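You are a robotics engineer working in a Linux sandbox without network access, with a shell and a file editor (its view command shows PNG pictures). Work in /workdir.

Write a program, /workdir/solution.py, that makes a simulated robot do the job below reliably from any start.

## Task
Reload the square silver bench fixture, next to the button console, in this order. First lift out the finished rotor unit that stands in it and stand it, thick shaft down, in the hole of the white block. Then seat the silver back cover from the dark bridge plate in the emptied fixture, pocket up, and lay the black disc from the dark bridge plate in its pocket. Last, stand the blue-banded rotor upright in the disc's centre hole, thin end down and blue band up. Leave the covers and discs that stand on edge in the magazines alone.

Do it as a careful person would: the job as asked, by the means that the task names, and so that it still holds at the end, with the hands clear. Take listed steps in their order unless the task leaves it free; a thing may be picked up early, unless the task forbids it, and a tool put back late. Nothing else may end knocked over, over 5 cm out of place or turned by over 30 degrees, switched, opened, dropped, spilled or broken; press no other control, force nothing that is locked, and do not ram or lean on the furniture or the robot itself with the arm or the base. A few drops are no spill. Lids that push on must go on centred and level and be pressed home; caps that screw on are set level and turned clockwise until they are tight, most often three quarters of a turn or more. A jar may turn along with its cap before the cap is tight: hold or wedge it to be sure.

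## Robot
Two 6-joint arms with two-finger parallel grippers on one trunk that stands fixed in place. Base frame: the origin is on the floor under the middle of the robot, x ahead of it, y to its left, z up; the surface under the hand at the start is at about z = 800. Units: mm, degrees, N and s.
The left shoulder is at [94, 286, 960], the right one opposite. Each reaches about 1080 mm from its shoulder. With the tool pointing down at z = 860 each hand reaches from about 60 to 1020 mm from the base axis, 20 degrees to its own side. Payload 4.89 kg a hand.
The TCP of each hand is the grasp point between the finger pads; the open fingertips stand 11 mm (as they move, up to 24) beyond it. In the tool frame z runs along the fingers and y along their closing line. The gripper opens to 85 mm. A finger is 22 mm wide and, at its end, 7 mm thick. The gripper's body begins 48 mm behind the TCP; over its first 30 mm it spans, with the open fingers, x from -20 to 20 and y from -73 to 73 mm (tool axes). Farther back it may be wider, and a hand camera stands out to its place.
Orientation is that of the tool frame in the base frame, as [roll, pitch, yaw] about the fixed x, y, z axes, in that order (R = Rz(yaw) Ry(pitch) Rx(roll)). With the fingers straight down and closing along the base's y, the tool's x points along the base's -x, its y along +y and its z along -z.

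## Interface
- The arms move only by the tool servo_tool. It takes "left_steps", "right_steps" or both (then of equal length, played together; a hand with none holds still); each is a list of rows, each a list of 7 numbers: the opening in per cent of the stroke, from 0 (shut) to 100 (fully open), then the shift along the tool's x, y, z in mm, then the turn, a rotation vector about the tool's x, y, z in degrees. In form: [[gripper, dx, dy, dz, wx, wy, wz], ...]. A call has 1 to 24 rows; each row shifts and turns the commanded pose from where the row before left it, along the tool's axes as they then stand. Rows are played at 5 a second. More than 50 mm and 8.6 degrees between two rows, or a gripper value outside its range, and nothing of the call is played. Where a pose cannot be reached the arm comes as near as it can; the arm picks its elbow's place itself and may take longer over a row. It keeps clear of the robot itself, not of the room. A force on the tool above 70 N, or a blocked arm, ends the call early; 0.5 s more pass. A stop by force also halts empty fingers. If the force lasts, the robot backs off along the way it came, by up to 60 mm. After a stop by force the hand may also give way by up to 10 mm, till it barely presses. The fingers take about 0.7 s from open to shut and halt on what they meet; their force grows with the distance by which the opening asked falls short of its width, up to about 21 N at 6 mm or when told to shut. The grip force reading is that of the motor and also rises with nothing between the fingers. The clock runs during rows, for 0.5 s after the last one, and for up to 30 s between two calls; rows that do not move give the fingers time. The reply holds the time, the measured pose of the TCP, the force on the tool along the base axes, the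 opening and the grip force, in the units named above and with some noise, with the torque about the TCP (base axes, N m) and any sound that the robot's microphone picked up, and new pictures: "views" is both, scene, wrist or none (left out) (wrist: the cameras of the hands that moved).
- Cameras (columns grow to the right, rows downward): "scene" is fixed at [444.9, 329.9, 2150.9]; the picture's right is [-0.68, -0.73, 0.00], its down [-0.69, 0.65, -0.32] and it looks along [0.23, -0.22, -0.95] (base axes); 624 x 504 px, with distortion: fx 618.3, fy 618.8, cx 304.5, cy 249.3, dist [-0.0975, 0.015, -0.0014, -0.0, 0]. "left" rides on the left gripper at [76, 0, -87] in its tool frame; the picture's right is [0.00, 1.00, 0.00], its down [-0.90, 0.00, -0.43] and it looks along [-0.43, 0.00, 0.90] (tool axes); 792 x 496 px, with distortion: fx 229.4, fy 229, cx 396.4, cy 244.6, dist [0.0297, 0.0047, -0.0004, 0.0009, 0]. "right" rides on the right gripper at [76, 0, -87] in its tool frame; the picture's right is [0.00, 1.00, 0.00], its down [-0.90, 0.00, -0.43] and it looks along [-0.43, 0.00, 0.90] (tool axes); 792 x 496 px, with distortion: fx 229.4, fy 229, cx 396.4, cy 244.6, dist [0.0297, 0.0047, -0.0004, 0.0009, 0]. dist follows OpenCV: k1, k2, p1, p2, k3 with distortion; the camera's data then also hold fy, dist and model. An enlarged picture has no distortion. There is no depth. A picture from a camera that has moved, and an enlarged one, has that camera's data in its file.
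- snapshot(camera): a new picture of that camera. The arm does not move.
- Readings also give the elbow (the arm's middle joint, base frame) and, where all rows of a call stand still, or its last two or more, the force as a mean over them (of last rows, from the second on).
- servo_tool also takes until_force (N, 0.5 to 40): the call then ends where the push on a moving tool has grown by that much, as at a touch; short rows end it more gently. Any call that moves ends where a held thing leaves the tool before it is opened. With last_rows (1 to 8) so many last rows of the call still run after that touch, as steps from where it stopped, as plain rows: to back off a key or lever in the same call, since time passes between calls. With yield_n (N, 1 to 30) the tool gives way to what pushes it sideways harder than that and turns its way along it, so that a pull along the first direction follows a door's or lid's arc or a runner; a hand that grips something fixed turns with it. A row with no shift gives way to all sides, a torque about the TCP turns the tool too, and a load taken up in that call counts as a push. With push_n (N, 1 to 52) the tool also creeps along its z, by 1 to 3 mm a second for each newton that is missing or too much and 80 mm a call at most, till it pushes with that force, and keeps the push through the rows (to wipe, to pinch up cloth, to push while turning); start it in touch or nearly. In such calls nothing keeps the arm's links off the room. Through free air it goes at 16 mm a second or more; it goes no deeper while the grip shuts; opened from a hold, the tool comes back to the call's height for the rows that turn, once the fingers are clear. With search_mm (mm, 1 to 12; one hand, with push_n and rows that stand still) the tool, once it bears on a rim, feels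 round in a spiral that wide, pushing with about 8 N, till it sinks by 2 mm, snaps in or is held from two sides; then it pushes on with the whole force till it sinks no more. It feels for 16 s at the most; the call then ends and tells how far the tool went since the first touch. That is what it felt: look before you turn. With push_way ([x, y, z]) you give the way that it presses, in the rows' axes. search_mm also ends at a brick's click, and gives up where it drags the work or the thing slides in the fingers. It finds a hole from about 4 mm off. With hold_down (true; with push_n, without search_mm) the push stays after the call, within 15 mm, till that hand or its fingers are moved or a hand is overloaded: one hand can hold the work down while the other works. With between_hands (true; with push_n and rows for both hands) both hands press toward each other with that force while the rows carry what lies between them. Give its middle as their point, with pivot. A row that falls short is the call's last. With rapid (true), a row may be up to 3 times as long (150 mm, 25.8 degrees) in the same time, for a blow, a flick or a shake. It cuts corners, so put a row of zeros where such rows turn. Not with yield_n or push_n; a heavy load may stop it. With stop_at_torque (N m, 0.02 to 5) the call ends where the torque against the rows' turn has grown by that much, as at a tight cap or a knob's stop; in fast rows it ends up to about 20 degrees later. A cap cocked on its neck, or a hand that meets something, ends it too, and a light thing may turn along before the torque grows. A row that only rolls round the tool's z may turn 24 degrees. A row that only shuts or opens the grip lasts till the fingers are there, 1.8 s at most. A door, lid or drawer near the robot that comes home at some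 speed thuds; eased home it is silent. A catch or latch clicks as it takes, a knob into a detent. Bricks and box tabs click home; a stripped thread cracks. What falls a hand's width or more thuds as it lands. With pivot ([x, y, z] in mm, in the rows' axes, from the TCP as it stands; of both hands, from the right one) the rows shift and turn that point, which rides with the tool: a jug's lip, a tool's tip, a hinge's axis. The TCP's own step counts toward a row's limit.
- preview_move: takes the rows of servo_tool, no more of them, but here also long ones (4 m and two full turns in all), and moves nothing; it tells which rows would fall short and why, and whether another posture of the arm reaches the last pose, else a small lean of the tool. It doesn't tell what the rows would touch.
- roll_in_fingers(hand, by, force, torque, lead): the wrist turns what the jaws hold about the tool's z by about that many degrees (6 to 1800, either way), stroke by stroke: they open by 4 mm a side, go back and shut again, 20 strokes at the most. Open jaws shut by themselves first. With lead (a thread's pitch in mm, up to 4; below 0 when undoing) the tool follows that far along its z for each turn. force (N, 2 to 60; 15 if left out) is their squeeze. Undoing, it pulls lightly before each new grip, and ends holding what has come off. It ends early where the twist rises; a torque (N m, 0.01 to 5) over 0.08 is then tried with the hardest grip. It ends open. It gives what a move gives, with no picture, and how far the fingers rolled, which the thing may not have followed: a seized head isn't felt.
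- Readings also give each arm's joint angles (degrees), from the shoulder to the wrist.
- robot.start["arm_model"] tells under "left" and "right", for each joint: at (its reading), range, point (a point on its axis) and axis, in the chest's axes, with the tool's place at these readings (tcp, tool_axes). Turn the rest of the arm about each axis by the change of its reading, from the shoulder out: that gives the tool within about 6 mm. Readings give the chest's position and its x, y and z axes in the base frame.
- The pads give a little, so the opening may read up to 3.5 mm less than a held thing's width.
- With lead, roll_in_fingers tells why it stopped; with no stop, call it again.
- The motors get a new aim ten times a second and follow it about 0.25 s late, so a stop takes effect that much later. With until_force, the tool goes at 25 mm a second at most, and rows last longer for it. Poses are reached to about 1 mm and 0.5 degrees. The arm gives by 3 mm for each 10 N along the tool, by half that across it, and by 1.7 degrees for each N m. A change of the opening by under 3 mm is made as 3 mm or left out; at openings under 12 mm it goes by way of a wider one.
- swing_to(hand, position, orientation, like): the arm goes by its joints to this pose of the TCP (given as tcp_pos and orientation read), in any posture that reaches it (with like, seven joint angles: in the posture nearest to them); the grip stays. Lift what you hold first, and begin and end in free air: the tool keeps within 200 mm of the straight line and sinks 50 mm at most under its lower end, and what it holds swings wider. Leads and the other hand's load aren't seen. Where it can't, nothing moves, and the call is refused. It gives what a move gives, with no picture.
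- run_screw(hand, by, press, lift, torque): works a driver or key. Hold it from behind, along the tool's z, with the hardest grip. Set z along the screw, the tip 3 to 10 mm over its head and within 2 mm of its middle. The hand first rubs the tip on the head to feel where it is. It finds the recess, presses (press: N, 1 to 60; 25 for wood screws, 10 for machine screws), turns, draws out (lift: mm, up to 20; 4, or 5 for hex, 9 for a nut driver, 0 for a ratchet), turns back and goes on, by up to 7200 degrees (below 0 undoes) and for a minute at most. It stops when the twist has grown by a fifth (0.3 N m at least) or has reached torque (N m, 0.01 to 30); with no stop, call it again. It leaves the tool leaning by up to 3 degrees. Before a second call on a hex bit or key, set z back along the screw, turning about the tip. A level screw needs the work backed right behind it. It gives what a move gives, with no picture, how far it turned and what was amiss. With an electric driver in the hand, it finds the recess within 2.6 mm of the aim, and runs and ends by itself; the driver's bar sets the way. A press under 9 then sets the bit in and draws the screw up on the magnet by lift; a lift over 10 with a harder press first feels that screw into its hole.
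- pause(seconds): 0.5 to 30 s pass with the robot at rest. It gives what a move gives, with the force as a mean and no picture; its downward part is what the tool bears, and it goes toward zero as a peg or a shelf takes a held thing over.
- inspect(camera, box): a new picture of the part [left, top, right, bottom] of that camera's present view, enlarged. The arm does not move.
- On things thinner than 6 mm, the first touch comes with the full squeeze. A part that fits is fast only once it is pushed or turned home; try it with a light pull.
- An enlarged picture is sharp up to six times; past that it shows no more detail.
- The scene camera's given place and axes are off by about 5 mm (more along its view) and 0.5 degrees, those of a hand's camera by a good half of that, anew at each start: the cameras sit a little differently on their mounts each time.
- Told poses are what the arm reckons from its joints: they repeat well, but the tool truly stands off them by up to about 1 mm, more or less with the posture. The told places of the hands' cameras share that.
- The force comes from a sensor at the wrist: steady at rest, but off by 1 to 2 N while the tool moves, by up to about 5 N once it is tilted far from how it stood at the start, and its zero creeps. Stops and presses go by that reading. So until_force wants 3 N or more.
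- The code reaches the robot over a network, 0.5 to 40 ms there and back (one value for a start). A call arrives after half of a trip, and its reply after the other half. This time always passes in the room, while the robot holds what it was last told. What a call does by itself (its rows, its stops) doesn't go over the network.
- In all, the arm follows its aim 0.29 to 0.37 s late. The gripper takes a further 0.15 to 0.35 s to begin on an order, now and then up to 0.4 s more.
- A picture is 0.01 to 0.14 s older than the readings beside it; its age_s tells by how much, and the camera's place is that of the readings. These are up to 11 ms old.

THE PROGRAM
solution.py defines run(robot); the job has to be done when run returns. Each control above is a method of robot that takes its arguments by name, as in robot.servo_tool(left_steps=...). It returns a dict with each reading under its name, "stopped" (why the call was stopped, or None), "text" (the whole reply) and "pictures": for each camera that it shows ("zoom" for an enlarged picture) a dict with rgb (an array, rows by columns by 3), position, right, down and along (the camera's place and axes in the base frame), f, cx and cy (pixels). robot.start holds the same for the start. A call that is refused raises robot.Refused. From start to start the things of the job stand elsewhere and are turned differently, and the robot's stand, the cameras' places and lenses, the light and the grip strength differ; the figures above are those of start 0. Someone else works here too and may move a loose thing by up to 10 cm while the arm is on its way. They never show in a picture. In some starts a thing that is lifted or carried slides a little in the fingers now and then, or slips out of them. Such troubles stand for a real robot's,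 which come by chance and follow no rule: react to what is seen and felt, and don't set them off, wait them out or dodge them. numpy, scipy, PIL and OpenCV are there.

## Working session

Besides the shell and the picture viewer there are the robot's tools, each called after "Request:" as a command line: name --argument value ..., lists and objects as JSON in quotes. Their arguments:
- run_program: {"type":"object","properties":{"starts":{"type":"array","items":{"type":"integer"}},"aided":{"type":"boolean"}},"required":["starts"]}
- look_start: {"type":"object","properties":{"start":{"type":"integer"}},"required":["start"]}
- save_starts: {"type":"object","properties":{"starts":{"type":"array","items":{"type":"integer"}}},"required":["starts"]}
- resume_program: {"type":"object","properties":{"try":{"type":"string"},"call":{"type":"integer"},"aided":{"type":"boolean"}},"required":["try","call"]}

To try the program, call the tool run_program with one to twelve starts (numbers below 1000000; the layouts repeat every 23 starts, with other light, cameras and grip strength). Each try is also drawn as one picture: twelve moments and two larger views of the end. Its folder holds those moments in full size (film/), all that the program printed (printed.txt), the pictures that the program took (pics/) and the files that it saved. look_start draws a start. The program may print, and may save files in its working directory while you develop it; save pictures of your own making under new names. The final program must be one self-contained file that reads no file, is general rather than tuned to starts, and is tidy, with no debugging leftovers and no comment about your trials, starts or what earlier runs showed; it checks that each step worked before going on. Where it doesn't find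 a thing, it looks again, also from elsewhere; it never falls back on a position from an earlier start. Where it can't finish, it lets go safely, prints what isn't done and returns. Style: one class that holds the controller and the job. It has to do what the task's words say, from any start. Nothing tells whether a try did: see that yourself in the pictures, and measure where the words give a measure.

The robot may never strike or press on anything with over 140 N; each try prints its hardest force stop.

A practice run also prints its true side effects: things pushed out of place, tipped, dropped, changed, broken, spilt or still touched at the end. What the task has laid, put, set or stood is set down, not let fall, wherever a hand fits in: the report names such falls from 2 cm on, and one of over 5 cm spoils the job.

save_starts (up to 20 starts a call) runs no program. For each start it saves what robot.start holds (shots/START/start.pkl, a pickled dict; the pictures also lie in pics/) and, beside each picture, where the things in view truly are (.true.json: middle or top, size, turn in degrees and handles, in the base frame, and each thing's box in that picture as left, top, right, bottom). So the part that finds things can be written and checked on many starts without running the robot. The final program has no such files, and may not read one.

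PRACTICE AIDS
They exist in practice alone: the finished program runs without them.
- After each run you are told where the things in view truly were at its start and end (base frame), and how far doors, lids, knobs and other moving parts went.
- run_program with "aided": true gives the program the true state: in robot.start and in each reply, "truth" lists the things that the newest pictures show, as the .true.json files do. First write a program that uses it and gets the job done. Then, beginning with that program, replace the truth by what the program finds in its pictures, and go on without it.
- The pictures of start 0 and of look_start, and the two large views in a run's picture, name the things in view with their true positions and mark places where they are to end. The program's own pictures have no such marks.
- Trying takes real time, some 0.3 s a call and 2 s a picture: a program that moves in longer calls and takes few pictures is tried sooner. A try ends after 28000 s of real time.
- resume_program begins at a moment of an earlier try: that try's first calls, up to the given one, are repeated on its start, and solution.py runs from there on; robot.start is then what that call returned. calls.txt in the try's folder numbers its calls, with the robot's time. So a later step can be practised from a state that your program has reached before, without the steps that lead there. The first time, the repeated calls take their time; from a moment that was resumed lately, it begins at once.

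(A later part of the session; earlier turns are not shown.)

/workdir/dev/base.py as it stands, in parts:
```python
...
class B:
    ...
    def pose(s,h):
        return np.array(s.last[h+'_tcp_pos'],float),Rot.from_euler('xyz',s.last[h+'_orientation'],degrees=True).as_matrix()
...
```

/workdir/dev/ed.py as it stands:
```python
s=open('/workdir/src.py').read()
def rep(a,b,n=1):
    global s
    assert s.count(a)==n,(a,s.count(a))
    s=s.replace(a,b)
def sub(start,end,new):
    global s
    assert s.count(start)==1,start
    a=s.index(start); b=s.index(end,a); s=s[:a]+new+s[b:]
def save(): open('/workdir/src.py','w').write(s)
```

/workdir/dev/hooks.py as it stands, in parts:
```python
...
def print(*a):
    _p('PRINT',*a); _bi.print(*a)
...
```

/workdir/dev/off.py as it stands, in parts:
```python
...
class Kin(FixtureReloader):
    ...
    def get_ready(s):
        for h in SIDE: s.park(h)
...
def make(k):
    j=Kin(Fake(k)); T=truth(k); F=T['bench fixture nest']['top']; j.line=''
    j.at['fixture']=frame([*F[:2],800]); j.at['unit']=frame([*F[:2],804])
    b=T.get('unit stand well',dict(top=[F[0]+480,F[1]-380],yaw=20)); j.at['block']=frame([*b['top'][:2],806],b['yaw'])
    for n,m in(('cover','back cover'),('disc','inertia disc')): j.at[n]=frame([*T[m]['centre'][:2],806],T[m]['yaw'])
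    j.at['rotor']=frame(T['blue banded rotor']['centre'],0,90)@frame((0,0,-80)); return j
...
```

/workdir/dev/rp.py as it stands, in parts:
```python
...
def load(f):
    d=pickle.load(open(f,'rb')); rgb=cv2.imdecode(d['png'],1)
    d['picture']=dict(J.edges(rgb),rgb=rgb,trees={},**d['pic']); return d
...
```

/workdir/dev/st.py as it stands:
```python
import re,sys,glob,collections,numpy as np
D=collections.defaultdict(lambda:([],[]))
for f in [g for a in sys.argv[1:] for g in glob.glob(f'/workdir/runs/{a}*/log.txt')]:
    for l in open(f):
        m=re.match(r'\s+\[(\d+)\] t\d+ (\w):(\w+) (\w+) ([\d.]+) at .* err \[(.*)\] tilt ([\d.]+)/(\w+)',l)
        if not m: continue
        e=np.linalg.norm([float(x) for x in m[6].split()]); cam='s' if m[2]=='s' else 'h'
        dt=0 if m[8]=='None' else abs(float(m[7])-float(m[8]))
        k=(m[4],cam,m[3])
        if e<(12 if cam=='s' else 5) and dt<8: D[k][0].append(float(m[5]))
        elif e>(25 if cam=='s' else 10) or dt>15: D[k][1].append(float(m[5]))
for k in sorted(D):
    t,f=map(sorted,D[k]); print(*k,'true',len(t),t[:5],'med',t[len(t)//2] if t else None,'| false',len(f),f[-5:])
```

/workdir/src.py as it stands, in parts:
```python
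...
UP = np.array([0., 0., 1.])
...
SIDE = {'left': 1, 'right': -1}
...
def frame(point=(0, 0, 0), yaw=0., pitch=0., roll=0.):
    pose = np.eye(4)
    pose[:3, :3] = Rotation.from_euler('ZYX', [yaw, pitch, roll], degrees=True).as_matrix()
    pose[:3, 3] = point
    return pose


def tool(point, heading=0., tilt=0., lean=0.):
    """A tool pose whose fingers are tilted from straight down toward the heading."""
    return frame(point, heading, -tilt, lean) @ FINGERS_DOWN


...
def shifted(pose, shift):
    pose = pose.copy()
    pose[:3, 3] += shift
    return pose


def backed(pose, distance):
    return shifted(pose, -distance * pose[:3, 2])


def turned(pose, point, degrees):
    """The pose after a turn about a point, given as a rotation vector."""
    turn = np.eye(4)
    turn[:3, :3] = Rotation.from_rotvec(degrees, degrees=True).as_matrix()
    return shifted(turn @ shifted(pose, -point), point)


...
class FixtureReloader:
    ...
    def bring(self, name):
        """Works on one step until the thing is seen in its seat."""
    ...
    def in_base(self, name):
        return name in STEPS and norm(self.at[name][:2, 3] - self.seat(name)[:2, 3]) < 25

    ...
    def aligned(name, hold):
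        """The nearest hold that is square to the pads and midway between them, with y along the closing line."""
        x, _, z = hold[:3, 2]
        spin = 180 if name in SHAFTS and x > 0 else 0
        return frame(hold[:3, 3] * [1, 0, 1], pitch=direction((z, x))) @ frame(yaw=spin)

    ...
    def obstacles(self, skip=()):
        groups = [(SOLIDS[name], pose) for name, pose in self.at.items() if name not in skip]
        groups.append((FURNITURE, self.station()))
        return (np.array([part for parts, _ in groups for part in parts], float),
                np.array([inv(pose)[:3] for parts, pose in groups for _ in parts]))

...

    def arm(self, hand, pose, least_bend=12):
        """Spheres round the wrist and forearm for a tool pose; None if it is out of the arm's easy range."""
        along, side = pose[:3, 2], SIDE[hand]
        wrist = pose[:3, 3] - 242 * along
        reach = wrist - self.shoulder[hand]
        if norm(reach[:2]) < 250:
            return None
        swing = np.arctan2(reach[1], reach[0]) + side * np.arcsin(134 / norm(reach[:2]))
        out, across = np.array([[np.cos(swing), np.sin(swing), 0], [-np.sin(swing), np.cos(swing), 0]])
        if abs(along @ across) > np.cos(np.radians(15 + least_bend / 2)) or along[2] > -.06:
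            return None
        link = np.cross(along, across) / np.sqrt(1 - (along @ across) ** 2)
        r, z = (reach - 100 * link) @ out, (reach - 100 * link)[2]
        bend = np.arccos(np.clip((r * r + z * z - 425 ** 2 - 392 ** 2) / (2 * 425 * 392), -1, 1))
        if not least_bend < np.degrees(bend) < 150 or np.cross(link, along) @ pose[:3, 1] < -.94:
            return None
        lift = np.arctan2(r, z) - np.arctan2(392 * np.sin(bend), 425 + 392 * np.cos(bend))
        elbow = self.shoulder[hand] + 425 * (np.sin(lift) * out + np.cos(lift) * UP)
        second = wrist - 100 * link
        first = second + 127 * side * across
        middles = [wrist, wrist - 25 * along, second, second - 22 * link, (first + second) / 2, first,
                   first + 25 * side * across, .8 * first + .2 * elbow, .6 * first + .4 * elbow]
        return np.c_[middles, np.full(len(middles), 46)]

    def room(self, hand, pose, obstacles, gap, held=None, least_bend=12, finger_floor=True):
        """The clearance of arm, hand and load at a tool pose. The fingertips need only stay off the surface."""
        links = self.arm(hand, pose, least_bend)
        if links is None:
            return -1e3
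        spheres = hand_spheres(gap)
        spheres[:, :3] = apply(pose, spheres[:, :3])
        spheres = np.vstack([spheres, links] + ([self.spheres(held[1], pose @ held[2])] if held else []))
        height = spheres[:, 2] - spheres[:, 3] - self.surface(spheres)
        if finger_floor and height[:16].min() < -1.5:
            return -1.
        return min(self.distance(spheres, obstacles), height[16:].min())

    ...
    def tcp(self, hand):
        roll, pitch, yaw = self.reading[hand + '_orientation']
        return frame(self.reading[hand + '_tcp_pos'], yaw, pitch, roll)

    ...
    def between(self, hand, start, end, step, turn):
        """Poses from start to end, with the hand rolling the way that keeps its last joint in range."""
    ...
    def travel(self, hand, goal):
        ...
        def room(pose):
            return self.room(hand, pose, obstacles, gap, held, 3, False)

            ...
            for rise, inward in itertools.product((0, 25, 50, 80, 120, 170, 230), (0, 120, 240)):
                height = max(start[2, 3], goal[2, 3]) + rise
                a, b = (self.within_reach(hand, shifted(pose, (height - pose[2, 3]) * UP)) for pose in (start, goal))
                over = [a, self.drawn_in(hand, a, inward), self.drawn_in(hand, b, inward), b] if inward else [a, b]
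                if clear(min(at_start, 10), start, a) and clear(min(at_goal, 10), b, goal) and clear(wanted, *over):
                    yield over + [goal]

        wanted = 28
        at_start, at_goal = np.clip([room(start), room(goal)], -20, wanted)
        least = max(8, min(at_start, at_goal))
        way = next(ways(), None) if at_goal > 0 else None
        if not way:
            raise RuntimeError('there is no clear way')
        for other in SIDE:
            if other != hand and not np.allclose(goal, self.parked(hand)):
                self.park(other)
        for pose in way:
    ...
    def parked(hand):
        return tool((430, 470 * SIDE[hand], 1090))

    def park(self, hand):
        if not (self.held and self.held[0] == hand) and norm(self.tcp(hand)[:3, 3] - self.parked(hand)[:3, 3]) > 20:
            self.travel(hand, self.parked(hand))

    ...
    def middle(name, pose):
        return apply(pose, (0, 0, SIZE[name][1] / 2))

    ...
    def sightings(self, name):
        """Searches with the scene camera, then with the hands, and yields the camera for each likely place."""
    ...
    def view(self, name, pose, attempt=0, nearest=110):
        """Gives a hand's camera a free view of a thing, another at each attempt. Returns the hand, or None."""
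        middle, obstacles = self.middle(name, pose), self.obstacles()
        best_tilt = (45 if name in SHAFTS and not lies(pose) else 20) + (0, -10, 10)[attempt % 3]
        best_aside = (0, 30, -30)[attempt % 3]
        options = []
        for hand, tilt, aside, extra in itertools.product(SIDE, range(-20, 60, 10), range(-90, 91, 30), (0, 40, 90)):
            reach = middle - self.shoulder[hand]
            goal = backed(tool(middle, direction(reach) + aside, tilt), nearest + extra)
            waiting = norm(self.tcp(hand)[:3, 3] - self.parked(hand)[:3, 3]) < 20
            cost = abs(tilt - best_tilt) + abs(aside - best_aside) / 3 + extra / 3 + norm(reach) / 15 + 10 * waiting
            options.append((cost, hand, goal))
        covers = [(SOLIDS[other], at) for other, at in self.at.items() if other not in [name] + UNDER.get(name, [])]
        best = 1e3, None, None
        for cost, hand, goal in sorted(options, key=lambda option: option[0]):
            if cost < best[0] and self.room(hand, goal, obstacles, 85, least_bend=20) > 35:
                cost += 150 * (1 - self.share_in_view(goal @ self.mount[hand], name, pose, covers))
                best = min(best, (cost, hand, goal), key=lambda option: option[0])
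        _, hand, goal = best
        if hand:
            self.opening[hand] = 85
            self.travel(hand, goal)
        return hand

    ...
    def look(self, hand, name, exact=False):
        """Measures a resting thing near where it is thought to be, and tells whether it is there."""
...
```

View /workdir/runs/028_start38/film.png

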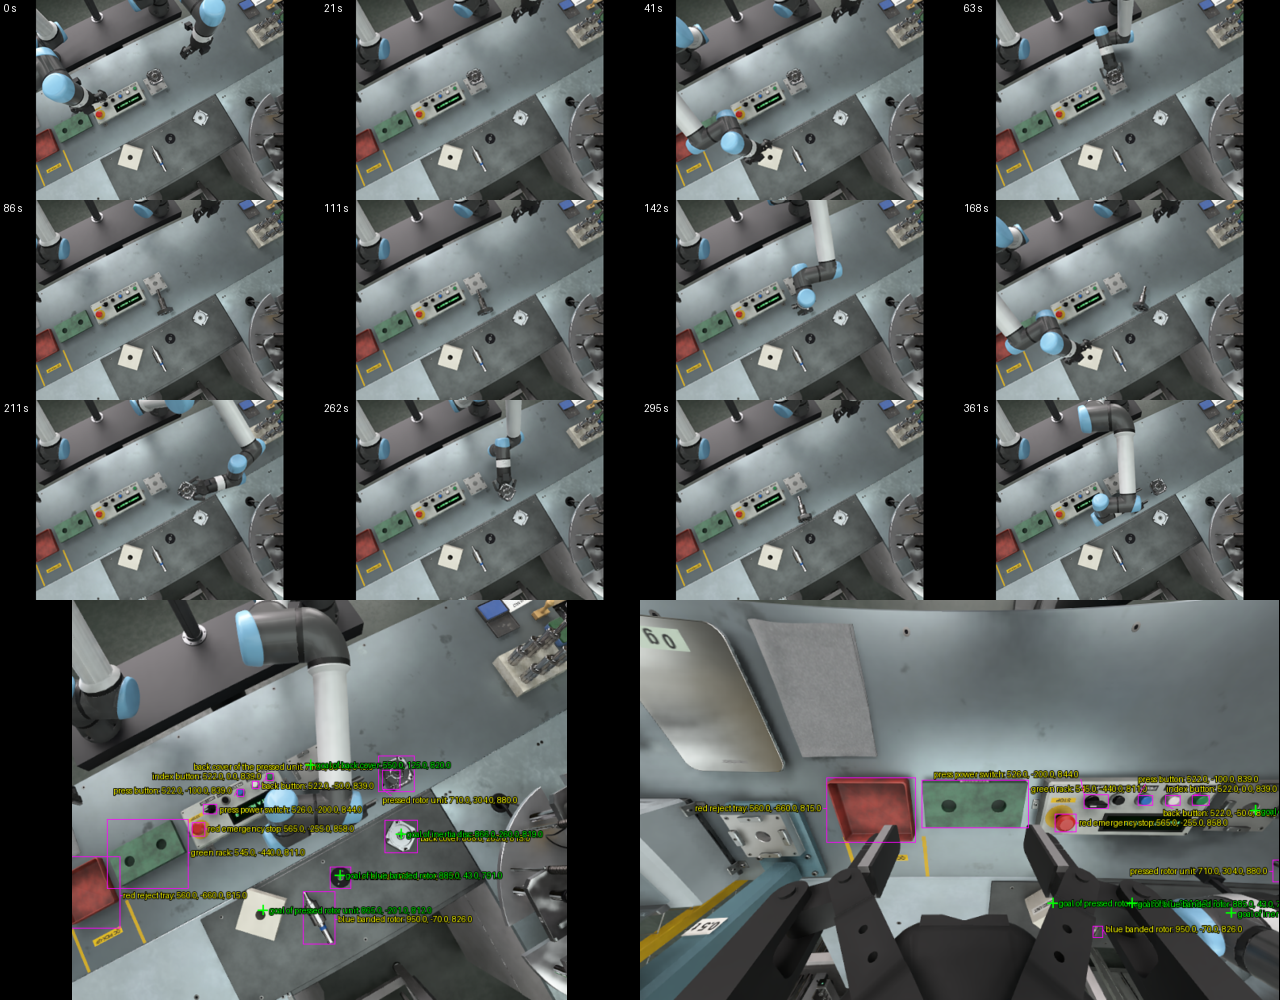

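```bash
cd /workdir; grep -v "search" runs/028_start38/log.txt | cut -c1-170 | sed -n 76,92p; ls runs/028_start38 | grep -v "^m[0-9]"; ls runs/028_start38/pics | tail -3; python3 dev/sm.py 028_start42 | cut -c1-140 | sed -n 1,30p
```

```text
PICK unit left [-13.7   4.1  -0. ] grip at [ -8.9  -0.  100.6]
  [058] t329 l:exact unit 0.59 at [631.6 103.4 807.5] err [ 0.  -1.1 -0.2] tilt 76.0/77 (0.3s)
  [059] t339 l:held spindle 0.48 at [631.4 103.8 807.7] err [-0.2  0.2 -0. ] tilt 76.1/77 (0.2s)
  [060] t339 l:held spindle 0.49 at [631.1 103.8 808.3] err [-0.4  0.2  0.2] tilt 76.4/77 (0.5s)
  [061] t348 l:held spindle 0.50 at [709.8 304.3 870.2] err [ 0.1 -0.4  0.2] tilt 0.3/1 (0.2s)
  [062] t348 l:held spindle 0.51 at [709.8 303.9 870.2] err [ 0.  -0.3  0.2] tilt 0.6/1 (0.4s)
  stop t356 touch [710.3, 295.2, 901.3] [1.0, 2.5, -7.2] 39.6
RELEASE unit off seat [-154.   506.4  -12.1] slant 0.4 tool [91.  80.4 -1. ] F [1.0, 2.5, -7.2]
PRINT unit: there is no clear way; trying again
PRINT unit: there is no clear way; trying again
PRINT unit: there is no clear way; trying again
PRINT unit: there is no clear way; trying again
PRINT unit: there is no clear way; trying again
PRINT unit: there is no clear way; trying again
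PRINT unit: there is no clear way; trying again
PRINT unit: there is no clear way; trying again
PRINT unit: there is no clear way; trying again
calls.txt
film
film.png
log.txt
pics
printed.txt
solution.py
265_zoom.png
271_zoom.json
271_zoom.png
== 028_start42
  [005] t12 s:wide unit 0.26 at [1024.1 -178.5 803. ] err [474.1 -303.5 -1. ] tilt 0.0/0
  [006] t12 s:wide unit 0.27 at [1029.6 151.8 803. ] err [479.7 26.8 -1. ] tilt 0.0/0
  [007] t12 s:wide unit 0.26 at [1029.4 -181.9 803. ] err [479.3 -306.9 -1. ] tilt 0.0/0
  PICK unit right [29.7 64.9 -0.1]
  [028] t103 r:held spindle 0.27 at [1042. -201. 811.1] err [-1. -0.1 -0.9] tilt 0.1/0
  [029] t103 r:held spindle 0.30 at [1034.4 -205. 809.5] err [-2.8 -1. -2.8] tilt 4.7/0
  RELEASE unit off seat [-1.1 0.2 -0.3] slant 0.1 tool [27.3 65.2 0.2] F [-0.4, 3.6, -7.4]
  PICK cover left [-29.6 36. 0.1]
  [041] t153 l:held cover 0.47 at [549.3 125. 835.5] err [0.3 -0. 0.5] tilt 0.1/0
  RELEASE cover off seat [-1.2 0.1 0.4] slant 1.0 tool [-0.6 35.8 0.4] F [-0.6, -1.3, -4.2]
  PICK disc left [-14.8 8. -0. ]
  RELEASE disc off seat [395.8 41.1 -26.2] slant 0.0 tool [-14.5 8.3 -0. ] F [-1.6, 0.1, 5.4]
  PRINT disc: the grip missed; trying again
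  PICK disc left [-15. -0. -0.]
  RELEASE disc off seat [0.7 -0.3 9.2] slant 0.2 tool [-15.4 0.2 -0. ] F [-0.5, 0.1, -1.8]
  [070] t262 r:wide block 0.71 at [1044. -203.4 805.8] err [-0. -2.4 -0.2] tilt 0.2/None
  PICK rotor right [-0.2 21. -0. ]
  RELEASE rotor off seat [80.8 99.4 1. ] slant 89.9 tool [0.4 21.2 -0.1] F [-0.1, 0.0, -5.0]
  PICK rotor left [0.3 -34.9 0. ]
  RELEASE rotor off seat [-0.1 -0.3 0.4] slant 0.3 tool [-0.7 55.1 0.2] F [-2.3, -2.1, -6.6]
  PRINT Done: the unit stands in the block; cover, disc and rotor are in the fixture.
  REAL 1207 s
```

```bash
cd /workdir; cat dev/off.py; cat dev/mc.py; grep -n "\[04[6-9]\]\|\[05[0-4]\]\|stop\|RELEASE disc" runs/028_start42/log.txt | cut -c1-170; sed -n 1,12p runs/028_start42/log.txt | cut -c1-150
```

```text
import sys,pickle,time; sys.path[:0]=['/workdir','/workdir/dev']
from src import *
import json
np.set_printoptions(precision=1,suppress=True,linewidth=170)
def truth(s):
    T={}
    for c in ['scene','left','right']:
        for t in json.load(open(f'/workdir/shots/{s%23}/pics/000_{c}.true.json'))['things']: T[t['name']]=t
    return T
class Fake:
    class Refused(Exception): pass
    def __init__(s,k): s.start=pickle.load(open(f'/workdir/shots/{k}/start.pkl','rb'))
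class Kin(FixtureReloader):
    verbose=True; picks=0
    def servo(s,hand,rows,**o):
        T=s.tcp(hand)
        for r in rows:
            assert norm(r[1:4])<=50 and norm(r[4:])<=8.6
            M=np.eye(4); M[:3,3]=r[1:4]; M[:3,:3]=Rotation.from_rotvec(r[4:],degrees=True).as_matrix(); T=T@M
            assert s.arm(hand,T,1) is not None,('reach',T[:3,3],tool_angles(T))
            if o and s.held and (T@s.held[2])[2,3]<s.floor(T@s.held[2]): stop=True; break
        else: stop=False
        s.reading=dict(s.reading); s.reading[hand+'_tcp_pos']=T[:3,3]; s.reading[hand+'_orientation']=Rotation.from_matrix(T[:3,:3]).as_euler('xyz',degrees=True)
        s.reading[hand+'_finger_gap']=rows[0][0]*.85 or s.width; return stop
    def floor(s,T):
        n=s.held[1]
        if norm(T[:2,3]-s.seat(n)[:2,3])<10: return s.seat(n)[2,3]+(8 if n=='disc' else 0)
        return T[2,3]+(800-s.spheres(n,T)[:,2].min())
    def look(s,*a,**k): return True
    def check_hold(s): s.held=s.held[0],s.held[1],s.aligned(s.held[1],s.held[2]); return True
    def get_ready(s):
        for h in SIDE: s.park(h)
    def pick(s,name,hand,grip):
        s.width=STEPS[name]['width']; s.line+=' | %s %s %d,%d,%d'%(name,hand[0],*tool_angles(s.at[name]@grip).round()); return super().pick(name,hand,grip)
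    def stand_up(s,hand,grip):
        s.width=79; s.line+=' | REAR %s %d,%d,%d'%(hand[0],*tool_angles(s.at['unit']@grip).round()); super().stand_up(hand,grip)
    def release(s):
        s.line+=' > %d,%d'%(*tool_angles(s.tcp(s.held[0])).round()[:2],); n=s.held[1]; super().release()
        if s.in_base(n): s.at[n][2,3]=s.seat(n)[2,3]
        elif n=='unit' and slant(s.at[n])>45: s.at[n][2,3]=809
def make(k):
    j=Kin(Fake(k)); T=truth(k); F=T['bench fixture nest']['top']; j.line=''
    j.at['fixture']=frame([*F[:2],800]); j.at['unit']=frame([*F[:2],804])
    b=T.get('unit stand well',dict(top=[F[0]+480,F[1]-380],yaw=20)); j.at['block']=frame([*b['top'][:2],806],b['yaw'])
    for n,m in(('cover','back cover'),('disc','inertia disc')): j.at[n]=frame([*T[m]['centre'][:2],806],T[m]['yaw'])
    j.at['rotor']=frame(T['blue banded rotor']['centre'],0,90)@frame((0,0,-80)); return j
if __name__=='__main__':
    import src
    for k in map(int,sys.argv[1:]):
        j=make(k); t=time.time(); src.print=lambda *a: None if a[0].startswith('Done') else print('   ',*a); j.run(); print(k,j.line,'%.0fs'%(time.time()-t))
from off import *
import src, collections, os
def scenario(seed,name=None):
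    r=np.random.default_rng(seed); k=int(r.integers(23)); j=make(k)
    name=name or list(STEPS)[r.integers(4)]
    for h in SIDE: j.park(h)
    start=j.middle(name,j.at[name]); 
    for o in STEPS:
        if o==name: break
        j.at[o]=j.seat(o)
    end=j.seat(name)[:3,3]; mode=r.random()
    while True:
        p=start+(end-start)*r.random()+r.normal(0,60,3)
        if mode<.3 and name in SHAFTS: p=j.at['block'][:3,3]+r.normal(0,90,3)
        if mode>.8: p=j.at['fixture'][:3,3]+r.normal(0,90,3)
        if not -100<p[0]-j.at['fixture'][0,3]<520 or not -490<p[1]-j.at['fixture'][1,3]<290: continue
        tilt,h=LYING.get(name,(0,SIZE[name][1]/2))
        if os.environ.get('INV'): tilt,h=168,79
        pose=frame((p[0],p[1],j.surface(p)+h),r.uniform(0,360),tilt)@frame((0,0,-SIZE[name][1]/2))
        ax=apply(pose,[(0,0,z) for z in np.linspace(0,SIZE[name][1],17)])
        d=min(j.distance(j.spheres(name,pose),j.obstacles([name])),j.distance(np.c_[ax,np.full(17,5)],j.obstacles([name])))
        if d>0 and (d<25 or .3<mode<.8 or name not in SHAFTS and mode<.3): break
    j.at[name]=pose; return j,k,name,d
if __name__=='__main__':
    C=collections.Counter()
    for seed in range(int(sys.argv[1]),int(sys.argv[2])):
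        j,k,name,d=scenario(seed,*sys.argv[3:]); msgs=[]; src.print=lambda *a: msgs.append(a[0]); t=time.time()
        pf=j.drag
        def push(n): j.line+=' | DRAG'; j.width=0; pf(n)
        j.drag=push; j.review=lambda n:None
        rel=j.middle(name,j.at[name])-j.at['fixture'][:3,3]; az=direction(j.at[name][:,2]); ok=True
        try: j.bring(name)
        except (LookupError,AssertionError) as e: ok=False; msgs.append(repr(e))
        C[name,ok,'DRAG' in j.line]+=1
        if not ok or msgs or j.line.count('|')>int(__import__('os').environ.get('N',3)) or time.time()-t>20: print(seed,k,name,ok,'F',j.at['fixture'][:2,3],'rel',rel[:2].round(),'az %.0f d %.0f'%(az,d),j.line[:150],collections.Counter(msgs).most_common(2),'%.0fs'%(time.time()-t),flush=True)
    print(sorted(C.items()))
50:  stop t103 touch [1038.6, -202.9, 895.8] [-0.4, 3.6, -7.4] 39.7
72:  stop t158 touch [548.1, 124.8, 847.2] [-0.6, -1.3, -4.2] 80.0
77:  [046] t166 l:wide cover 0.69 at [548.4 125.  820.6] err [-0.5 -0.   0.6] tilt 0.5/0 (0.6s)
78:  [047] t166 l:wide fixture 0.70 at [549.6 125.1 800.5] err [-0.5  0.1  0.5] tilt 0.3/None (0.5s)
80:  [048] t172 l:wide disc 0.78 at [944.8 165.8 807. ] err [-0.2 -0.2  1.3] tilt 0.5/0 (0.2s)
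83:  [049] t176 l:exact disc 0.85 at [944.7 165.9 807. ] err [-0.3 -0.1  1.3] tilt 0.0/0 (0.2s)
84:RELEASE disc off seat [395.8  41.1 -26.2] slant 0.0 tool [-14.5   8.3  -0. ] F [-1.6, 0.1, 5.4]
86:  [050] t198 s:wide block 0.66 at [1042.7 -201.7  805.1] err [-1.4 -0.7 -0.9] tilt 0.2/None (0.3s)
87:  [051] t198 s:wide rotor 0.48 at [868.4 -70.4 824.6] err [-1.6 -0.7 -1.8] tilt 90.3/90 (0.3s)
94:  [052] t198 s:wide disc 0.77 at [893.7 200.3 802.5] err [-1.3 -0.7 -3.2] tilt 0.0/0 (0.1s)
95:  [053] t204 l:wide disc 0.78 at [894.3 200.5 806.6] err [-0.7 -0.5  0.9] tilt 0.4/0 (0.2s)
97:  [054] t209 l:wide cover 0.71 at [548.4 125.1 820.7] err [-0.5  0.   0.7] tilt 0.5/0 (0.6s)
110:  stop t243 touch [548.8, 124.6, 863.4] [-0.5, 0.1, -1.8] 60.1
113:RELEASE disc off seat [ 0.7 -0.3  9.2] slant 0.2 tool [-15.4   0.2  -0. ] F [-0.5, 0.1, -1.8]
128:  stop t292 touch [705.7, 225.0, 825.1] [-0.1, 0.0, -5.0] 39.1
141:  stop t349 touch [542.8, 124.5, 904.4] [-2.3, -2.1, -6.6] 39.1
  [001] t6  pads 0.87 at [ 434.9  469.  1089.1]  (0.2s)
  [002] t12  pads 0.90 at [ 432.1 -469.4 1088.7]  (0.2s)
  search scene unit [ 590. -220.] [190. 240.] ['0.24 [ 602. -344.]'] 0.4s
  search scene unit [590. 260.] [190. 240.] ['0.41 [546. 124.]'] 0.4s
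  search scene unit [ 970. -220.] [190. 240.] ['0.35 [1026. -180.]'] 0.5s
  search scene unit [970. 260.] [190. 240.] ['0.27 [1038.  144.]'] 0.4s
  [003] t12 s:wide unit 0.49 at [545.9 121.5 803. ] err [-4. -3. -1.] tilt 0.3/0 (0.3s)
  [004] t12 s:wide unit 0.50 at [545.9 121.6 803. ] err [-4.  -3.1 -1. ] tilt 0.3/0 (0.3s)
  [005] t12 s:wide unit 0.26 at [1024.1 -178.5  803. ] err [ 474.1 -303.5   -1. ] tilt 0.0/0 (0.3s)
  [006] t12 s:wide unit 0.27 at [1029.6  151.8  803. ] err [479.7  26.8  -1. ] tilt 0.0/0 (0.3s)
  [007] t12 s:wide unit 0.26 at [1029.4 -181.9  803. ] err [ 479.3 -306.9   -1. ] tilt 0.0/0 (0.3s)
  [008] t19 l:wide fixture 0.48 at [549.6 125.  800.6] err [-0.5 -0.   0.6] tilt 0.1/None (0.4s)
```

```bash
cd /workdir/dev; cat > t38.py <<'E'
from off import *
j=make(38%23)
for h in SIDE: j.park(h)
j.at['unit']=frame((710,304,800),20)
def put(hand,T):
    j.reading=dict(j.reading); j.reading[hand+'_tcp_pos']=T[:3,3]; j.reading[hand+'_orientation']=Rotation.from_matrix(T[:3,:3]).as_euler('xyz',degrees=True)
T=backed(tool((710.3,295.2,901.3),91,80.4,-1),90); put('left',T); j.opening['left']=64
ob=j.obstacles()
print(j.room('left',T,ob,64,None,3,False))
for rise in (0,50,120,230):
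  a=shifted(T,rise*UP)
  print(rise,[round(j.room('left',p,ob,64,None,3,False)) for p in j.between('left',a,shifted(j.parked('left'),max(0,a[2,3]-1090)*UP),20,7)])
print([round(j.room('left',p,ob,64,None,3,False)) for p in j.between('left',T,shifted(T,230*UP),20,7)])
try: j.park('left')
except RuntimeError as e: print(e)
E
python3 t38.py
```

```text
-1000.0
0 [31, 19, 6, -1, 1, 5, 17, 29, 41, 55, 71, 87, 104, 122, 140, 159, 178, 197, 217, 237, 258, 278]
50 [35, 26, 19, 21, 26, 33, 42, 53, 64, 77, 94, 111, 126, 143, 161, 179, 198, 218, 237, 258, 278]
120 [80, 77, 76, 78, 80, 83, 88, 94, 101, 111, 125, 140, 154, 169, 185, 202, 220, 239, 258, 278]
230 [183, 180, 178, 177, 176, 176, 177, 179, 181, 186, 193, 201, 212, 223, 234, 246, 260, 274, 290, 307]
[-1000, -1000, -1000, -1000, -1000, -1000, -1000, -1000, -1000, -1000, -1000, -1000]
there is no clear way
```

```bash
cd /workdir/dev; cat >> t38.py <<'E'
def parts(hand,pose):
    along, side = pose[:3, 2], SIDE[hand]
    wrist = pose[:3, 3] - 242 * along
    reach = wrist - j.shoulder[hand]
    swing = np.arctan2(reach[1], reach[0]) + side * np.arcsin(134 / norm(reach[:2]))
    out, across = np.array([[np.cos(swing), np.sin(swing), 0], [-np.sin(swing), np.cos(swing), 0]])
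    link = np.cross(along, across) / np.sqrt(1 - (along @ across) ** 2)
    r, z = (reach - 100 * link) @ out, (reach - 100 * link)[2]
    bend = np.arccos(np.clip((r * r + z * z - 425 ** 2 - 392 ** 2) / (2 * 425 * 392), -1, 1))
    return 'sing %.1f bend %.1f last %.3f'%(np.degrees(np.arccos(abs(along@across))),np.degrees(bend),np.cross(link, along) @ pose[:3, 1])
print(parts('left',T)); print(parts('left',backed(T,-90))); print(parts('left',backed(tool((710.3,295.2,901.3),90,80,0),90)))
import pickle
S=pickle.load(open('/workdir/shots/0/start.pkl','rb')); print(S['arm_model']['left'])
E
python3 t38.py | tail -4
```

```text
sing 26.7 bend 47.1 last -0.943
sing 21.0 bend 64.8 last -0.899
sing 26.8 bend 47.6 last -0.937
{'at': [-14.42, 14.31, 0.0, 83.87, 98.18, 90.0, -14.42], 'range': [[-170.0, 170.0], [-95.0, 112.0], [0.0, 0.0], [2.0, 164.0], [-66.0, 273.0], [-170.0, 170.0], [-175.0, 175.0]], 'point': [[60.0, 420.0, 0.0], [94.4, 286.3, 0.0], [94.4, 286.3, 0.0], [163.5, 439.4, 411.8], [539.3, 536.0, 356.1], [570.9, 413.0, 356.1], [667.8, 437.9, 256.1]], 'axis': [[0.0, 0.0, -1.0], [-0.249, 0.9685, 0.0], [0.0, 0.0, 0.0], [-0.249, 0.9685, 0.0], [0.249, -0.9685, 0.0], [0.9685, 0.249, 0.0001], [-0.0001, 0.0, 1.0]], 'slides': [False, False, False, False, False, False, False], 'tcp': [667.8, 437.9, 114.0], 'tool_axes': [[-1.0, 0.0, -0.0001], [0.0, 1.0, 0.0], [0.0001, 0.0, -1.0]]}
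```

```bash
cd /workdir/dev; python3 - <<'E'
import ed
ed.rep('''    def arm(self, hand, pose, least_bend=12):
        """Spheres round the wrist and forearm for a tool pose; None if it is out of the arm's easy range."""''','''    def arm(self, hand, pose, margin=12):
        """Spheres round the wrist and forearm for a tool pose; None if a joint is within the margin of a limit."""''')
ed.rep("if norm(reach[:2]) < 250:","if norm(reach[:2]) < 238 + margin:")
ed.rep("np.radians(15 + least_bend / 2)) or along[2] > -.06:","np.radians(15 + margin / 2)) or along[2] > -margin / 200:")
ed.rep("""        if not least_bend < np.degrees(bend) < 150 or np.cross(link, along) @ pose[:3, 1] < -.94:
""","""        roll = np.arccos(np.clip(np.cross(link, along) @ pose[:3, 1], -1, 1))
        if not margin < np.degrees(bend) < 162 - margin or np.degrees(roll) > 172 - margin:
""")
ed.rep("held=None, least_bend=12, finger_floor=True","held=None, margin=12, finger_floor=True")
ed.rep("links = self.arm(hand, pose, least_bend)","links = self.arm(hand, pose, margin)")
ed.rep("least_bend=20","margin=20")
ed.rep("at_start, at_goal = np.clip([room(start), room(goal)], -20, wanted)","at_start, at_goal = min(room(start), wanted), min(room(goal), wanted)")
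ed.save()
s=open('off.py').read()
s=s.replace("""        s.reading=dict(s.reading); s.reading[hand+'_tcp_pos']=T""","""        if NOISE: T=T@frame(RNG.normal(0,.3,3),*RNG.normal(0,.6 if stop else .15,3))
        s.reading=dict(s.reading); s.reading[hand+'_tcp_pos']=T""")
s=s.replace("    def look(s,*a,**k): return True\n","""    def look(s,hand,name,exact=False):
        if NOISE and name in s.at and name!='fixture' and not s.in_base(name): s.at[name]=shifted(turned(s.at[name],s.middle(name,s.at[name]),RNG.normal(0,.4)*UP),RNG.normal(0,.4,3)*[1,1,0])
        return True
""")
s=s.replace("s.held=s.held[0],s.held[1],s.aligned(s.held[1],s.held[2]); return True","""
        h=s.aligned(s.held[1],s.held[2])
        if NOISE and s.tcp(s.held[0])[2,3]>870 and RNG.random()<.1: h=shifted(turned(h,np.zeros(3),[0,RNG.normal(0,3),0]),RNG.normal(0,2,3)*[1,0,1])
        s.held=s.held[0],s.held[1],h; return True""")
s=s.replace("class Fake:","import os\nNOISE=os.environ.get('NOISE'); RNG=np.random.default_rng(1)\nclass Fake:")
open('off.py','w').write(s)
E
grep -n least_bend ../src.py; export OMP_NUM_THREADS=1; python3 t38.py | sed -n 1,7p | cut -c1-100; (NOISE=1 timeout 560 python3 mc.py 1000 1060 unit > /tmp/a.txt 2>&1 &  NOISE=1 timeout 560 python3 off.py $(seq 0 22) > /tmp/b.txt 2>&1; wait); cut -c1-260 /tmp/a.txt; cut -c1-170 /tmp/b.txt
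```

```text
29.20260966602814
0 [31, 19, 6, -1, 1, 5, 17, 29, 41, 55, 71, 87, 104, 122, 140, 159, 178, 197, 217, 237, 258, 278]
50 [35, 26, 19, 21, 26, 33, 42, 53, 64, 77, 94, 111, 126, 143, 161, 179, 198, 218, 237, 258, 278]
120 [80, 77, 76, 78, 80, 83, 88, 94, 101, 111, 125, 140, 154, 169, 185, 202, 220, 239, 258, 278]
230 [183, 180, 178, 177, 176, 176, 177, 179, 181, 186, 193, 201, 212, 223, 234, 246, 260, 274, 290, 
[38, 40, 43, 50, 62, 78, 94, 112, 130, 148, 167, 185]
sing 26.7 bend 47.1 last -0.943
Traceback (most recent call last):
  File "/workdir/dev/mc.py", line 32, in <module>
    try: j.bring(name)
         ~~~~~~~^^^^^^
  File "/workdir/src.py", line 282, in bring
    hand = self.survey(name, troubled)
  File "/workdir/src.py", line 856, in survey
    for attempt, _ in enumerate(guesses()):
                      ~~~~~~~~~^^^^^^^^^^^
  File "/workdir/src.py", line 854, in guesses
    yield from self.sightings(name)
  File "/workdir/src.py", line 896, in sightings
    yield from likely('scene', areas(columns, columns))
  File "/workdir/src.py", line 876, in likely
    guesses = [guess for place in places for guess in self.search(camera, name, *place, leaning)]
                                                      ~~~~~~~~~~~^^^^^^^^^^^^^^^^^^^^^^^^^^^^^^^
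  File "/workdir/src.py", line 964, in search
    picture = self.picture(camera, centre + np.array(list(corners)))
  File "/workdir/src.py", line 1114, in picture
    zoom = self.robot.inspect(camera=camera, box=list(box))['pictures']['zoom']
           ^^^^^^^^^^^^^^^^^^
AttributeError: 'Fake' object has no attribute 'inspect'
0  | unit r 30,65,0 > 51,64 | cover l 0,20,0 > 0,20 | disc l -4,0,0 > -14,0 | rotor r 5,21,-13 > 1,22 | rotor l 1,-34,0 > 17,55 4s
1  | unit r 14,65,0 > 9,68 | cover l -39,40,0 > 1,39 | disc l 34,28,0 > 29,28 | rotor r 0,13,0 > -1,13 | rotor l -1,-35,0 > -1,53 3s
2  | unit r 30,65,0 > 21,64 | cover l -22,8,0 > 1,8 | disc l 1,0,0 > 0,0 | rotor l 0,29,0 > 0,30 | rotor l 0,-34,0 > 28,55 3s
3  | unit r 30,65,0 > 46,64 | cover l 13,40,0 > 1,40 | disc l -15,0,0 > -15,0 | rotor r -1,21,0 > 1,21 | rotor l 1,-35,0 > 15,55 3s
4  | unit r 15,65,0 > 11,64 | cover l -39,24,0 > 0,24 | disc l -22,0,0 > -14,-4 | rotor l 0,21,0 > 0,19 | rotor l 0,-37,0 > 31,56 3s
5  | unit r 30,65,0 > 25,66 | cover l 33,44,0 > 0,44 | disc l -7,4,0 > -15,2 | rotor l 0,37,0 > -1,38 | rotor l 0,-25,0 > 12,65 3s
6  | unit r 15,65,0 > 3,64 | cover l -3,20,0 > 0,20 | disc l -6,20,0 > -15,19 | rotor r 0,13,0 > 0,13 | rotor l 0,-35,0 > -1,56 3s
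7  | unit r 30,65,0 > 31,65 | cover l 3,32,0 > 0,32 | disc l -14,0,0 > -15,1 | rotor r 0,13,0 > -1,13 | rotor l -1,-35,0 > 15,55 3s
8  | unit r 31,65,0 > 20,65 | cover l 36,44,0 > 0,44 | disc l -26,4,0 > -31,6 | rotor r 1,21,0 > 0,21 | rotor l 0,-25,0 > 17,70 3s
9  | unit r 30,65,0 > 52,66 | cover l -18,40,0 > 0,40 | disc l -11,0,0 > -16,0 | rotor r 0,37,0 > 2,37 | rotor l 0,-25,0 > -3,65 3s
10  | unit r 30,65,0 > 25,64 | cover l 20,0,0 > -1,-1 | disc l -3,0,0 > -14,0 | rotor r 0,21,0 > 0,22 | rotor l 1,-34,0 > 15,56 3s
11  | unit r 30,65,0 > 20,66 | cover l -49,28,0 > 0,28 | disc l -16,0,0 > -15,3 | rotor r -1,29,0 > 0,29 | rotor l 0,-25,0 > 15,65 3s
12  | unit r 30,65,0 > 24,65 | cover l 9,40,0 > 0,39 | disc l 3,20,0 > 1,19 | rotor r 0,29,0 > 0,30 | rotor l 0,-25,0 > 16,69 3s
13  | unit r 15,65,0 > 4,65 | cover l 7,40,0 > 0,39 | disc l 27,28,0 > 16,28 | rotor r 0,13,0 > 0,13 | rotor l 0,-34,0 > 1,53 3s
14  | unit r 30,65,0 > 36,66 | cover l 24,40,0 > 0,40 | disc l -7,0,0 > -14,0 | rotor r 0,21,0 > 1,21 | rotor l 1,-35,0 > 15,55 3s
15  | unit l 15,65,0 > -59,65 | cover l 32,0,0 > -1,0 | disc l -20,4,0 > -30,4 | rotor r 0,13,0 > 0,13 | rotor l 0,-35,0 > 15,54 3s
16  | unit r 30,65,0 > 32,65 | cover l 3,36,0 > 0,35 | disc l -21,0,0 > -30,4 | rotor r 0,21,0 > 0,20 | rotor l 1,-36,0 > 13,55 3s
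17  | unit r 30,65,0 > 30,64 | cover l -6,8,0 > 0,7 | disc l -8,0,0 > -15,2 | rotor r 0,29,0 > 0,30 | rotor l 1,-25,0 > 17,65 3s
18  | unit r 30,65,0 > 21,66 | cover l 44,44,0 > 0,44 | disc l -11,0,0 > -14,2 | rotor r 1,21,0 > -1,21 | rotor l -1,-25,0 > 16,64 3s
19  | unit r 30,65,0 > 19,64 | cover l -31,36,0 > 1,36 | disc l -10,8,0 > -15,9 | rotor r 0,21,0 > 1,21 | rotor l 1,-35,0 > 16,55 3s
20  | unit r 30,65,0 > 21,66 | cover l -43,8,0 > -2,8 | disc l -3,0,0 > 0,0 | rotor r 0,21,0 > 0,20 | rotor l 0,-35,0 > 15,52 3s
21  | unit r 15,65,0 > 20,65 | cover l 11,16,0 > 0,16 | disc l 1,4,0 > 1,3 | rotor l -1,21,0 > 0,20 | rotor l 0,-36,0 > 31,55 3s
22  | unit r 14,65,0 > 49,65 | cover l -35,40,0 > -90,41 | disc l -3,0,0 > 0,0 | rotor l -1,21,0 > 1,21 | rotor l 1,-35,0 > 46,56 3s
```

```bash
cd /workdir/dev; python3 - <<'E'
s=open('off.py').read()
s=s.replace("    def get_ready(s):","    def sightings(s,name):\n        for h in SIDE: s.park(h)\n        yield 'scene'\n    def get_ready(s):")
open('off.py','w').write(s)
s=open('mc.py').read()
s=s.replace("try: j.bring(name)","try: j.bring(name); j.park('left'); j.park('right')").replace("except (LookupError,AssertionError)","except (LookupError,AssertionError,RuntimeError)")
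open('mc.py','w').write(s)
E
export OMP_NUM_THREADS=1; (NOISE=1 timeout 560 python3 mc.py 1000 1040 unit > /tmp/a.txt 2>&1 &  NOISE=1 timeout 560 python3 mc.py 1040 1080 unit > /tmp/b.txt 2>&1; wait); cut -c1-330 /tmp/a.txt /tmp/b.txt
```

```text
1013 3 unit True F [550. 125.] rel [ 380. -243.] az 179 d 2  | DRAG | DRAG | DRAG | DRAG | DRAG | DRAG | DRAG | DRAG | DRAG | DRAG | DRAG | DRAG | DRAG | DRAG | DRAG [('unit: no hand can get at it; trying again', 15)] 57s
1032 9 unit False F [600.  75.] rel [ 461. -303.] az -145 d 11  | DRAG | DRAG | DRAG | DRAG | DRAG | DRAG | DRAG | DRAG | DRAG | DRAG | DRAG | DRAG | DRAG | DRAG | DRAG | DRAG | DRAG | DRAG | DRAG | DRAG [('unit: no hand can get at it; trying again', 20), ("LookupError('the unit would not go in')", 1)] 92s
1038 10 unit False F [550. 125.] rel [ 495. -245.] az -135 d 0  | DRAG | DRAG | DRAG | DRAG | DRAG | DRAG | DRAG | DRAG | DRAG | DRAG | DRAG | DRAG | DRAG | DRAG | DRAG | DRAG | DRAG | DRAG | DRAG | DRAG [('unit: no hand can get at it; trying again', 20), ("LookupError('the unit would not go in')", 1)] 96s
[(('unit', False, True), 2), (('unit', True, False), 37), (('unit', True, True), 1)]
1058 22 unit False F [550. 225.] rel [ 426. -449.] az -80 d 14  | DRAG | DRAG | DRAG | DRAG | DRAG | DRAG | DRAG | DRAG | DRAG | DRAG | DRAG | DRAG | DRAG | DRAG | DRAG | DRAG | DRAG | DRAG | DRAG | DRAG [('unit: no hand can get at it; trying again', 20), ("LookupError('the unit would not go in')", 1)] 93s
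1062 19 unit True F [550. 125.] rel [ 391. -393.] az 117 d 10  | DRAG [('unit: no hand can get at it; trying again', 1)] 5s
1077 16 unit True F [550. 125.] rel [ 375. -460.] az 151 d 2  | DRAG [('unit: no hand can get at it; trying again', 1)] 5s
[(('unit', False, True), 1), (('unit', True, False), 35), (('unit', True, True), 4)]
```

```bash
cd /workdir; grep -h -B1 "slipped" runs/0*/log.txt | grep RELEASE | awk '{$1="";print}' | cut -c1-70 | sort | head -70; python3 dev/st.py 028
```

```text
 cover off seat [ 5.7 2.2 44.4] slant 0.2 tool [-0.5 41.3 0.3] F [0.1,
 cover off seat [117.9 -4.2 34.7] slant 0.2 tool [-5.1 40.9 -0.1] F [-
 cover off seat [123.7 -13.8 29.1] slant 0.1 tool [-15.7 -0. 0. ] F [0
 cover off seat [167.7 -17.8 29.3] slant 0.1 tool [-21.7 28. 0. ] F [1
 cover off seat [218.3 44.1 29.1] slant 0.2 tool [ 0.9 20. 0.3] F [0.6
 cover off seat [258. 30.5 24.2] slant 0.3 tool [-19.4 20.2 0.1] F [0.
 cover off seat [491. 161.3 10.7] slant 0.4 tool [-34.5 39.5 -0.1] F [
 cover off seat [91.9 23.8 38.3] slant 0.4 tool [ 8.6 44.4 -0.1] F [-1
 cover off seat [97.5 -3.9 42.4] slant 0.1 tool [-6.3 0.2 0.2] F [-0.1
 disc off seat [105. -32.7 46.1] slant 0.3 tool [-30. -0.3 -0.3] F [0.
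 disc off seat [132.8 -40.7 21.1] slant 0.2 tool [-30.1 -0.3 -0.1] F [
 disc off seat [158.1 -48.6 21.6] slant 0.2 tool [-29.4 0.2 0.2] F [0.
 disc off seat [160.6 88.3 21. ] slant 0.1 tool [-10.8 0.3 0. ] F [0.2
 disc off seat [212.9 -66.5 -7.2] slant 0.3 tool [-28.3 -0.3 -0.3] F [
 disc off seat [225.2 123.4 16.2] slant 0.3 tool [-0. -0. 0.2] F [-0.3
 disc off seat [316.9 126.5 10.6] slant 0.3 tool [-0.3 16.3 -0.3] F [-
 disc off seat [360.8 146.1 9.4] slant 0.2 tool [-0.3 23.7 -0.2] F [-0
 rotor off seat [ 317.9 -195. 67.9] slant 90.1 tool [ 4.6 20.3 -13. ] 
 rotor off seat [ 319.2 -233.2 70.8] slant 90.2 tool [ 5. 19.1 -25.6] 
 rotor off seat [ 78.7 179.9 126. ] slant 89.5 tool [ 0.4 -34.8 0.2] F
 rotor off seat [ 80.7 99.4 134.8] slant 90.0 tool [ -0.1 -25. 0.1] F 
 rotor off seat [ 81.1 178.2 89.3] slant 89.9 tool [ 0.2 -34.9 0.1] F 
 rotor off seat [ 97.8 -30.5 138.7] slant 89.7 tool [ 46.1 -34.9 0.4] 
 rotor off seat [105.1 155.2 115.6] slant 90.2 tool [-45.3 -34.5 0.1] 
 rotor off seat [124.5 111.9 64.6] slant 90.2 tool [ 0. 21.2 0.2] F [1
 rotor off seat [138. 88.5 61.9] slant 90.0 tool [ 0.1 13. -0.1] F [0.
 rotor off seat [156.7 5.1 60.6] slant 90.1 tool [ 0. 12.9 0.1] F [-0.
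 unit off seat [-140.7 214.2 45.4] slant 0.3 tool [-37. 65.1 0.1] F [-
 unit off seat [-210. 523.5 12.9] slant 0.2 tool [ 5.2 65.1 -0.1] F [-
 unit off seat [-253.7 200.9 121.6] slant 49.2 tool [44.4 15.6 0.2] F 
 unit off seat [-315. 326.1 36.9] slant 0.4 tool [-11.3 64.8 0.6] F [0
 unit off seat [-370.1 345.7 37.2] slant 0.2 tool [18.3 64.8 0.3] F [-
 unit off seat [-404.8 375.8 40.8] slant 76.8 tool [ -0.6 -15.7 -0.1] 
 unit off seat [-487.3 353.2 51.1] slant 0.1 tool [27.4 64.9 0.3] F [0
 unit off seat [-60.6 83.2 98.5] slant 0.1 tool [-49.8 65. -0.4] F [-1
block h exact true 8 [0.61, 0.62, 0.66, 0.7, 0.82] med 0.82 | false 0 []
block h wide true 56 [0.65, 0.65, 0.66, 0.66, 0.66] med 0.79 | false 0 []
block s wide true 28 [0.31, 0.46, 0.47, 0.61, 0.62] med 0.69 | false 2 [0.24, 0.24]
cover h exact true 31 [0.63, 0.67, 0.68, 0.69, 0.7] med 0.74 | false 3 [0.01, 0.02, 0.05]
cover h held true 80 [0.47, 0.5, 0.51, 0.51, 0.52] med 0.73 | false 0 []
cover h wide true 68 [0.6, 0.61, 0.61, 0.61, 0.61] med 0.65 | false 4 [0.17, 0.2, 0.21, 0.27]
cover s wide true 20 [0.54, 0.54, 0.57, 0.57, 0.57] med 0.61 | false 3 [0.11, 0.11, 0.12]
disc h exact true 16 [0.74, 0.78, 0.8, 0.84, 0.85] med 0.85 | false 0 []
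disc h held true 84 [0.65, 0.66, 0.66, 0.66, 0.66] med 0.81 | false 0 []
disc h wide true 24 [0.53, 0.69, 0.7, 0.72, 0.74] med 0.79 | false 0 []
disc s wide true 23 [0.59, 0.63, 0.63, 0.63, 0.66] med 0.73 | false 6 [0.14, 0.14, 0.17, 0.55, 0.75]
fixture h exact true 9 [0.58, 0.65, 0.73, 0.74, 0.76] med 0.76 | false 0 []
fixture h wide true 42 [0.48, 0.5, 0.5, 0.52, 0.52] med 0.68 | false 0 []
hub h wide true 13 [0.86, 0.86, 0.87, 0.87, 0.87] med 0.87 | false 0 []
rotor h exact true 20 [0.39, 0.42, 0.43, 0.45, 0.45] med 0.54 | false 0 []
rotor h held true 106 [0.41, 0.41, 0.44, 0.46, 0.46] med 0.51 | false 1 [0.07]
rotor h wide true 35 [0.38, 0.44, 0.45, 0.47, 0.48] med 0.52 | false 0 []
rotor s wide true 35 [0.38, 0.39, 0.39, 0.39, 0.39] med 0.45 | false 15 [0.15, 0.16, 0.18, 0.19, 0.28]
spindle h held true 81 [0.09, 0.15, 0.16, 0.18, 0.25] med 0.41 | false 2 [0.25, 0.33]
unit h exact true 14 [0.34, 0.36, 0.39, 0.41, 0.43] med 0.49 | false 0 []
unit h held true 4 [0.23, 0.5, 0.55, 0.58] med 0.55 | false 0 []
unit h wide true 31 [0.46, 0.47, 0.47, 0.48, 0.49] med 0.52 | false 1 [0.4]
unit s wide true 16 [0.39, 0.4, 0.47, 0.47, 0.49] med 0.51 | false 18 [0.37, 0.38, 0.39, 0.4, 0.4]
```

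```bash
cd /workdir; grep -H "s:wide disc 0.55\|s:wide disc 0.75\|[lr]:wide unit 0.4[01]\|held spindle 0.33\|s:wide block 0.[234]\|exact unit 0.3\|held rotor 0.0" runs/028*/log.txt | cut -c10-170; grep -h "^  stop" runs/02[78]*/log.txt | grep -v touch | cut -c1-150 | head
```

```text
start37/log.txt:  [011] t22 s:wide block 0.33 at [551.3 -29.9 803.5]  (0.2s)
start37/log.txt:  [012] t22 s:wide block 0.33 at [551.3 -29.9 803.5]  (0.2s)
start37/log.txt:  [013] t22 s:wide block 0.20 at [ 549.3 -380.7  803.5]  (0.2s)
start37/log.txt:  [023] t48 l:wide unit 0.40 at [552.2 125.1 813. ] err [-12.3   5.5   7.5] tilt 11.1/0 (1.4s)
start39/log.txt:  [011] t53 r:exact unit 0.34 at [549.9 124.5 803.8] err [-0.3 -0.5 -0.2] tilt 0.2/0 (0.3s)
start39/log.txt:  [074] t322 s:wide disc 0.55 at [716.1  68.9 812.6] err [ 2.9 -4.  12.8] tilt 15.9/0 (0.2s)
start39/log.txt:  [096] t405 r:held rotor 0.07 at [629.9 224.4 890.1] err [-1.1  0.6 21.1] tilt 89.3/89 (0.2s)
start40/log.txt:  [029] t99 r:held spindle 0.33 at [1078.6 -298.4  821.4] err [13.1  7.5  9.3] tilt 2.9/0 (0.4s)
start41/log.txt:  [011] t58 r:exact unit 0.36 at [550.3 124.6 803. ] err [ 0.2 -0.4 -1. ] tilt 0.1/0 (0.3s)
start41/log.txt:  [057] t250 s:wide disc 0.75 at [860.1 294.2 812.6] err [ 1.1 -2.4  6.8] tilt 16.6/0 (0.1s)
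start44/log.txt:  [020] t104 l:held spindle 0.33 at [ 944.7 -138.9  811.5] err [ 0.   0.3 -0.5] tilt 0.5/0 (0.2s)
start44/log.txt:  [021] t104 l:held spindle 0.33 at [ 943.8 -138.3  811.4] err [-0.2  0.4 -0.6] tilt 0.2/0 (0.3s)
start45/log.txt:  [011] t55 l:exact unit 0.39 at [550.5 225.  803.9] err [ 0.3  0.1 -0.1] tilt 0.2/0 (0.3s)
start45/log.txt:  [012] t66 l:held spindle 0.33 at [550.5 224.7 804. ] err [ 0.3 -0.2 -0. ] tilt 0.1/0 (0.2s)
start45/log.txt:  [013] t66 l:held spindle 0.33 at [549.8 224.4 803.9] err [-0.4 -0.6 -0.1] tilt 0.1/0 (0.5s)
start45/log.txt:  [031] t160 s:wide block 0.46 at [ 867.8 -218.6  804.1] err [-2.2  0.4 -1.9] tilt 0.0/None (0.2s)
start45/log.txt:  [032] t160 s:wide block 0.47 at [ 867.8 -218.8  803. ] err [-2.2  0.2 -3. ] tilt 0.1/None (0.2s)
start45/log.txt:  [034] t160 s:wide block 0.24 at [565.3 208.8 802.9] err [-304.7  427.8   -3.1] tilt 0.0/None (0.3s)
start45/log.txt:  [035] t160 s:wide block 0.24 at [565.3 208.8 802.9] err [-304.7  427.8   -3.1] tilt 0.0/None (0.3s)
start45/log.txt:  [036] t160 s:wide block 0.31 at [ 865.6 -223.1  803. ] err [-4.4 -4.1 -3. ] tilt 0.0/None (0.3s)
```

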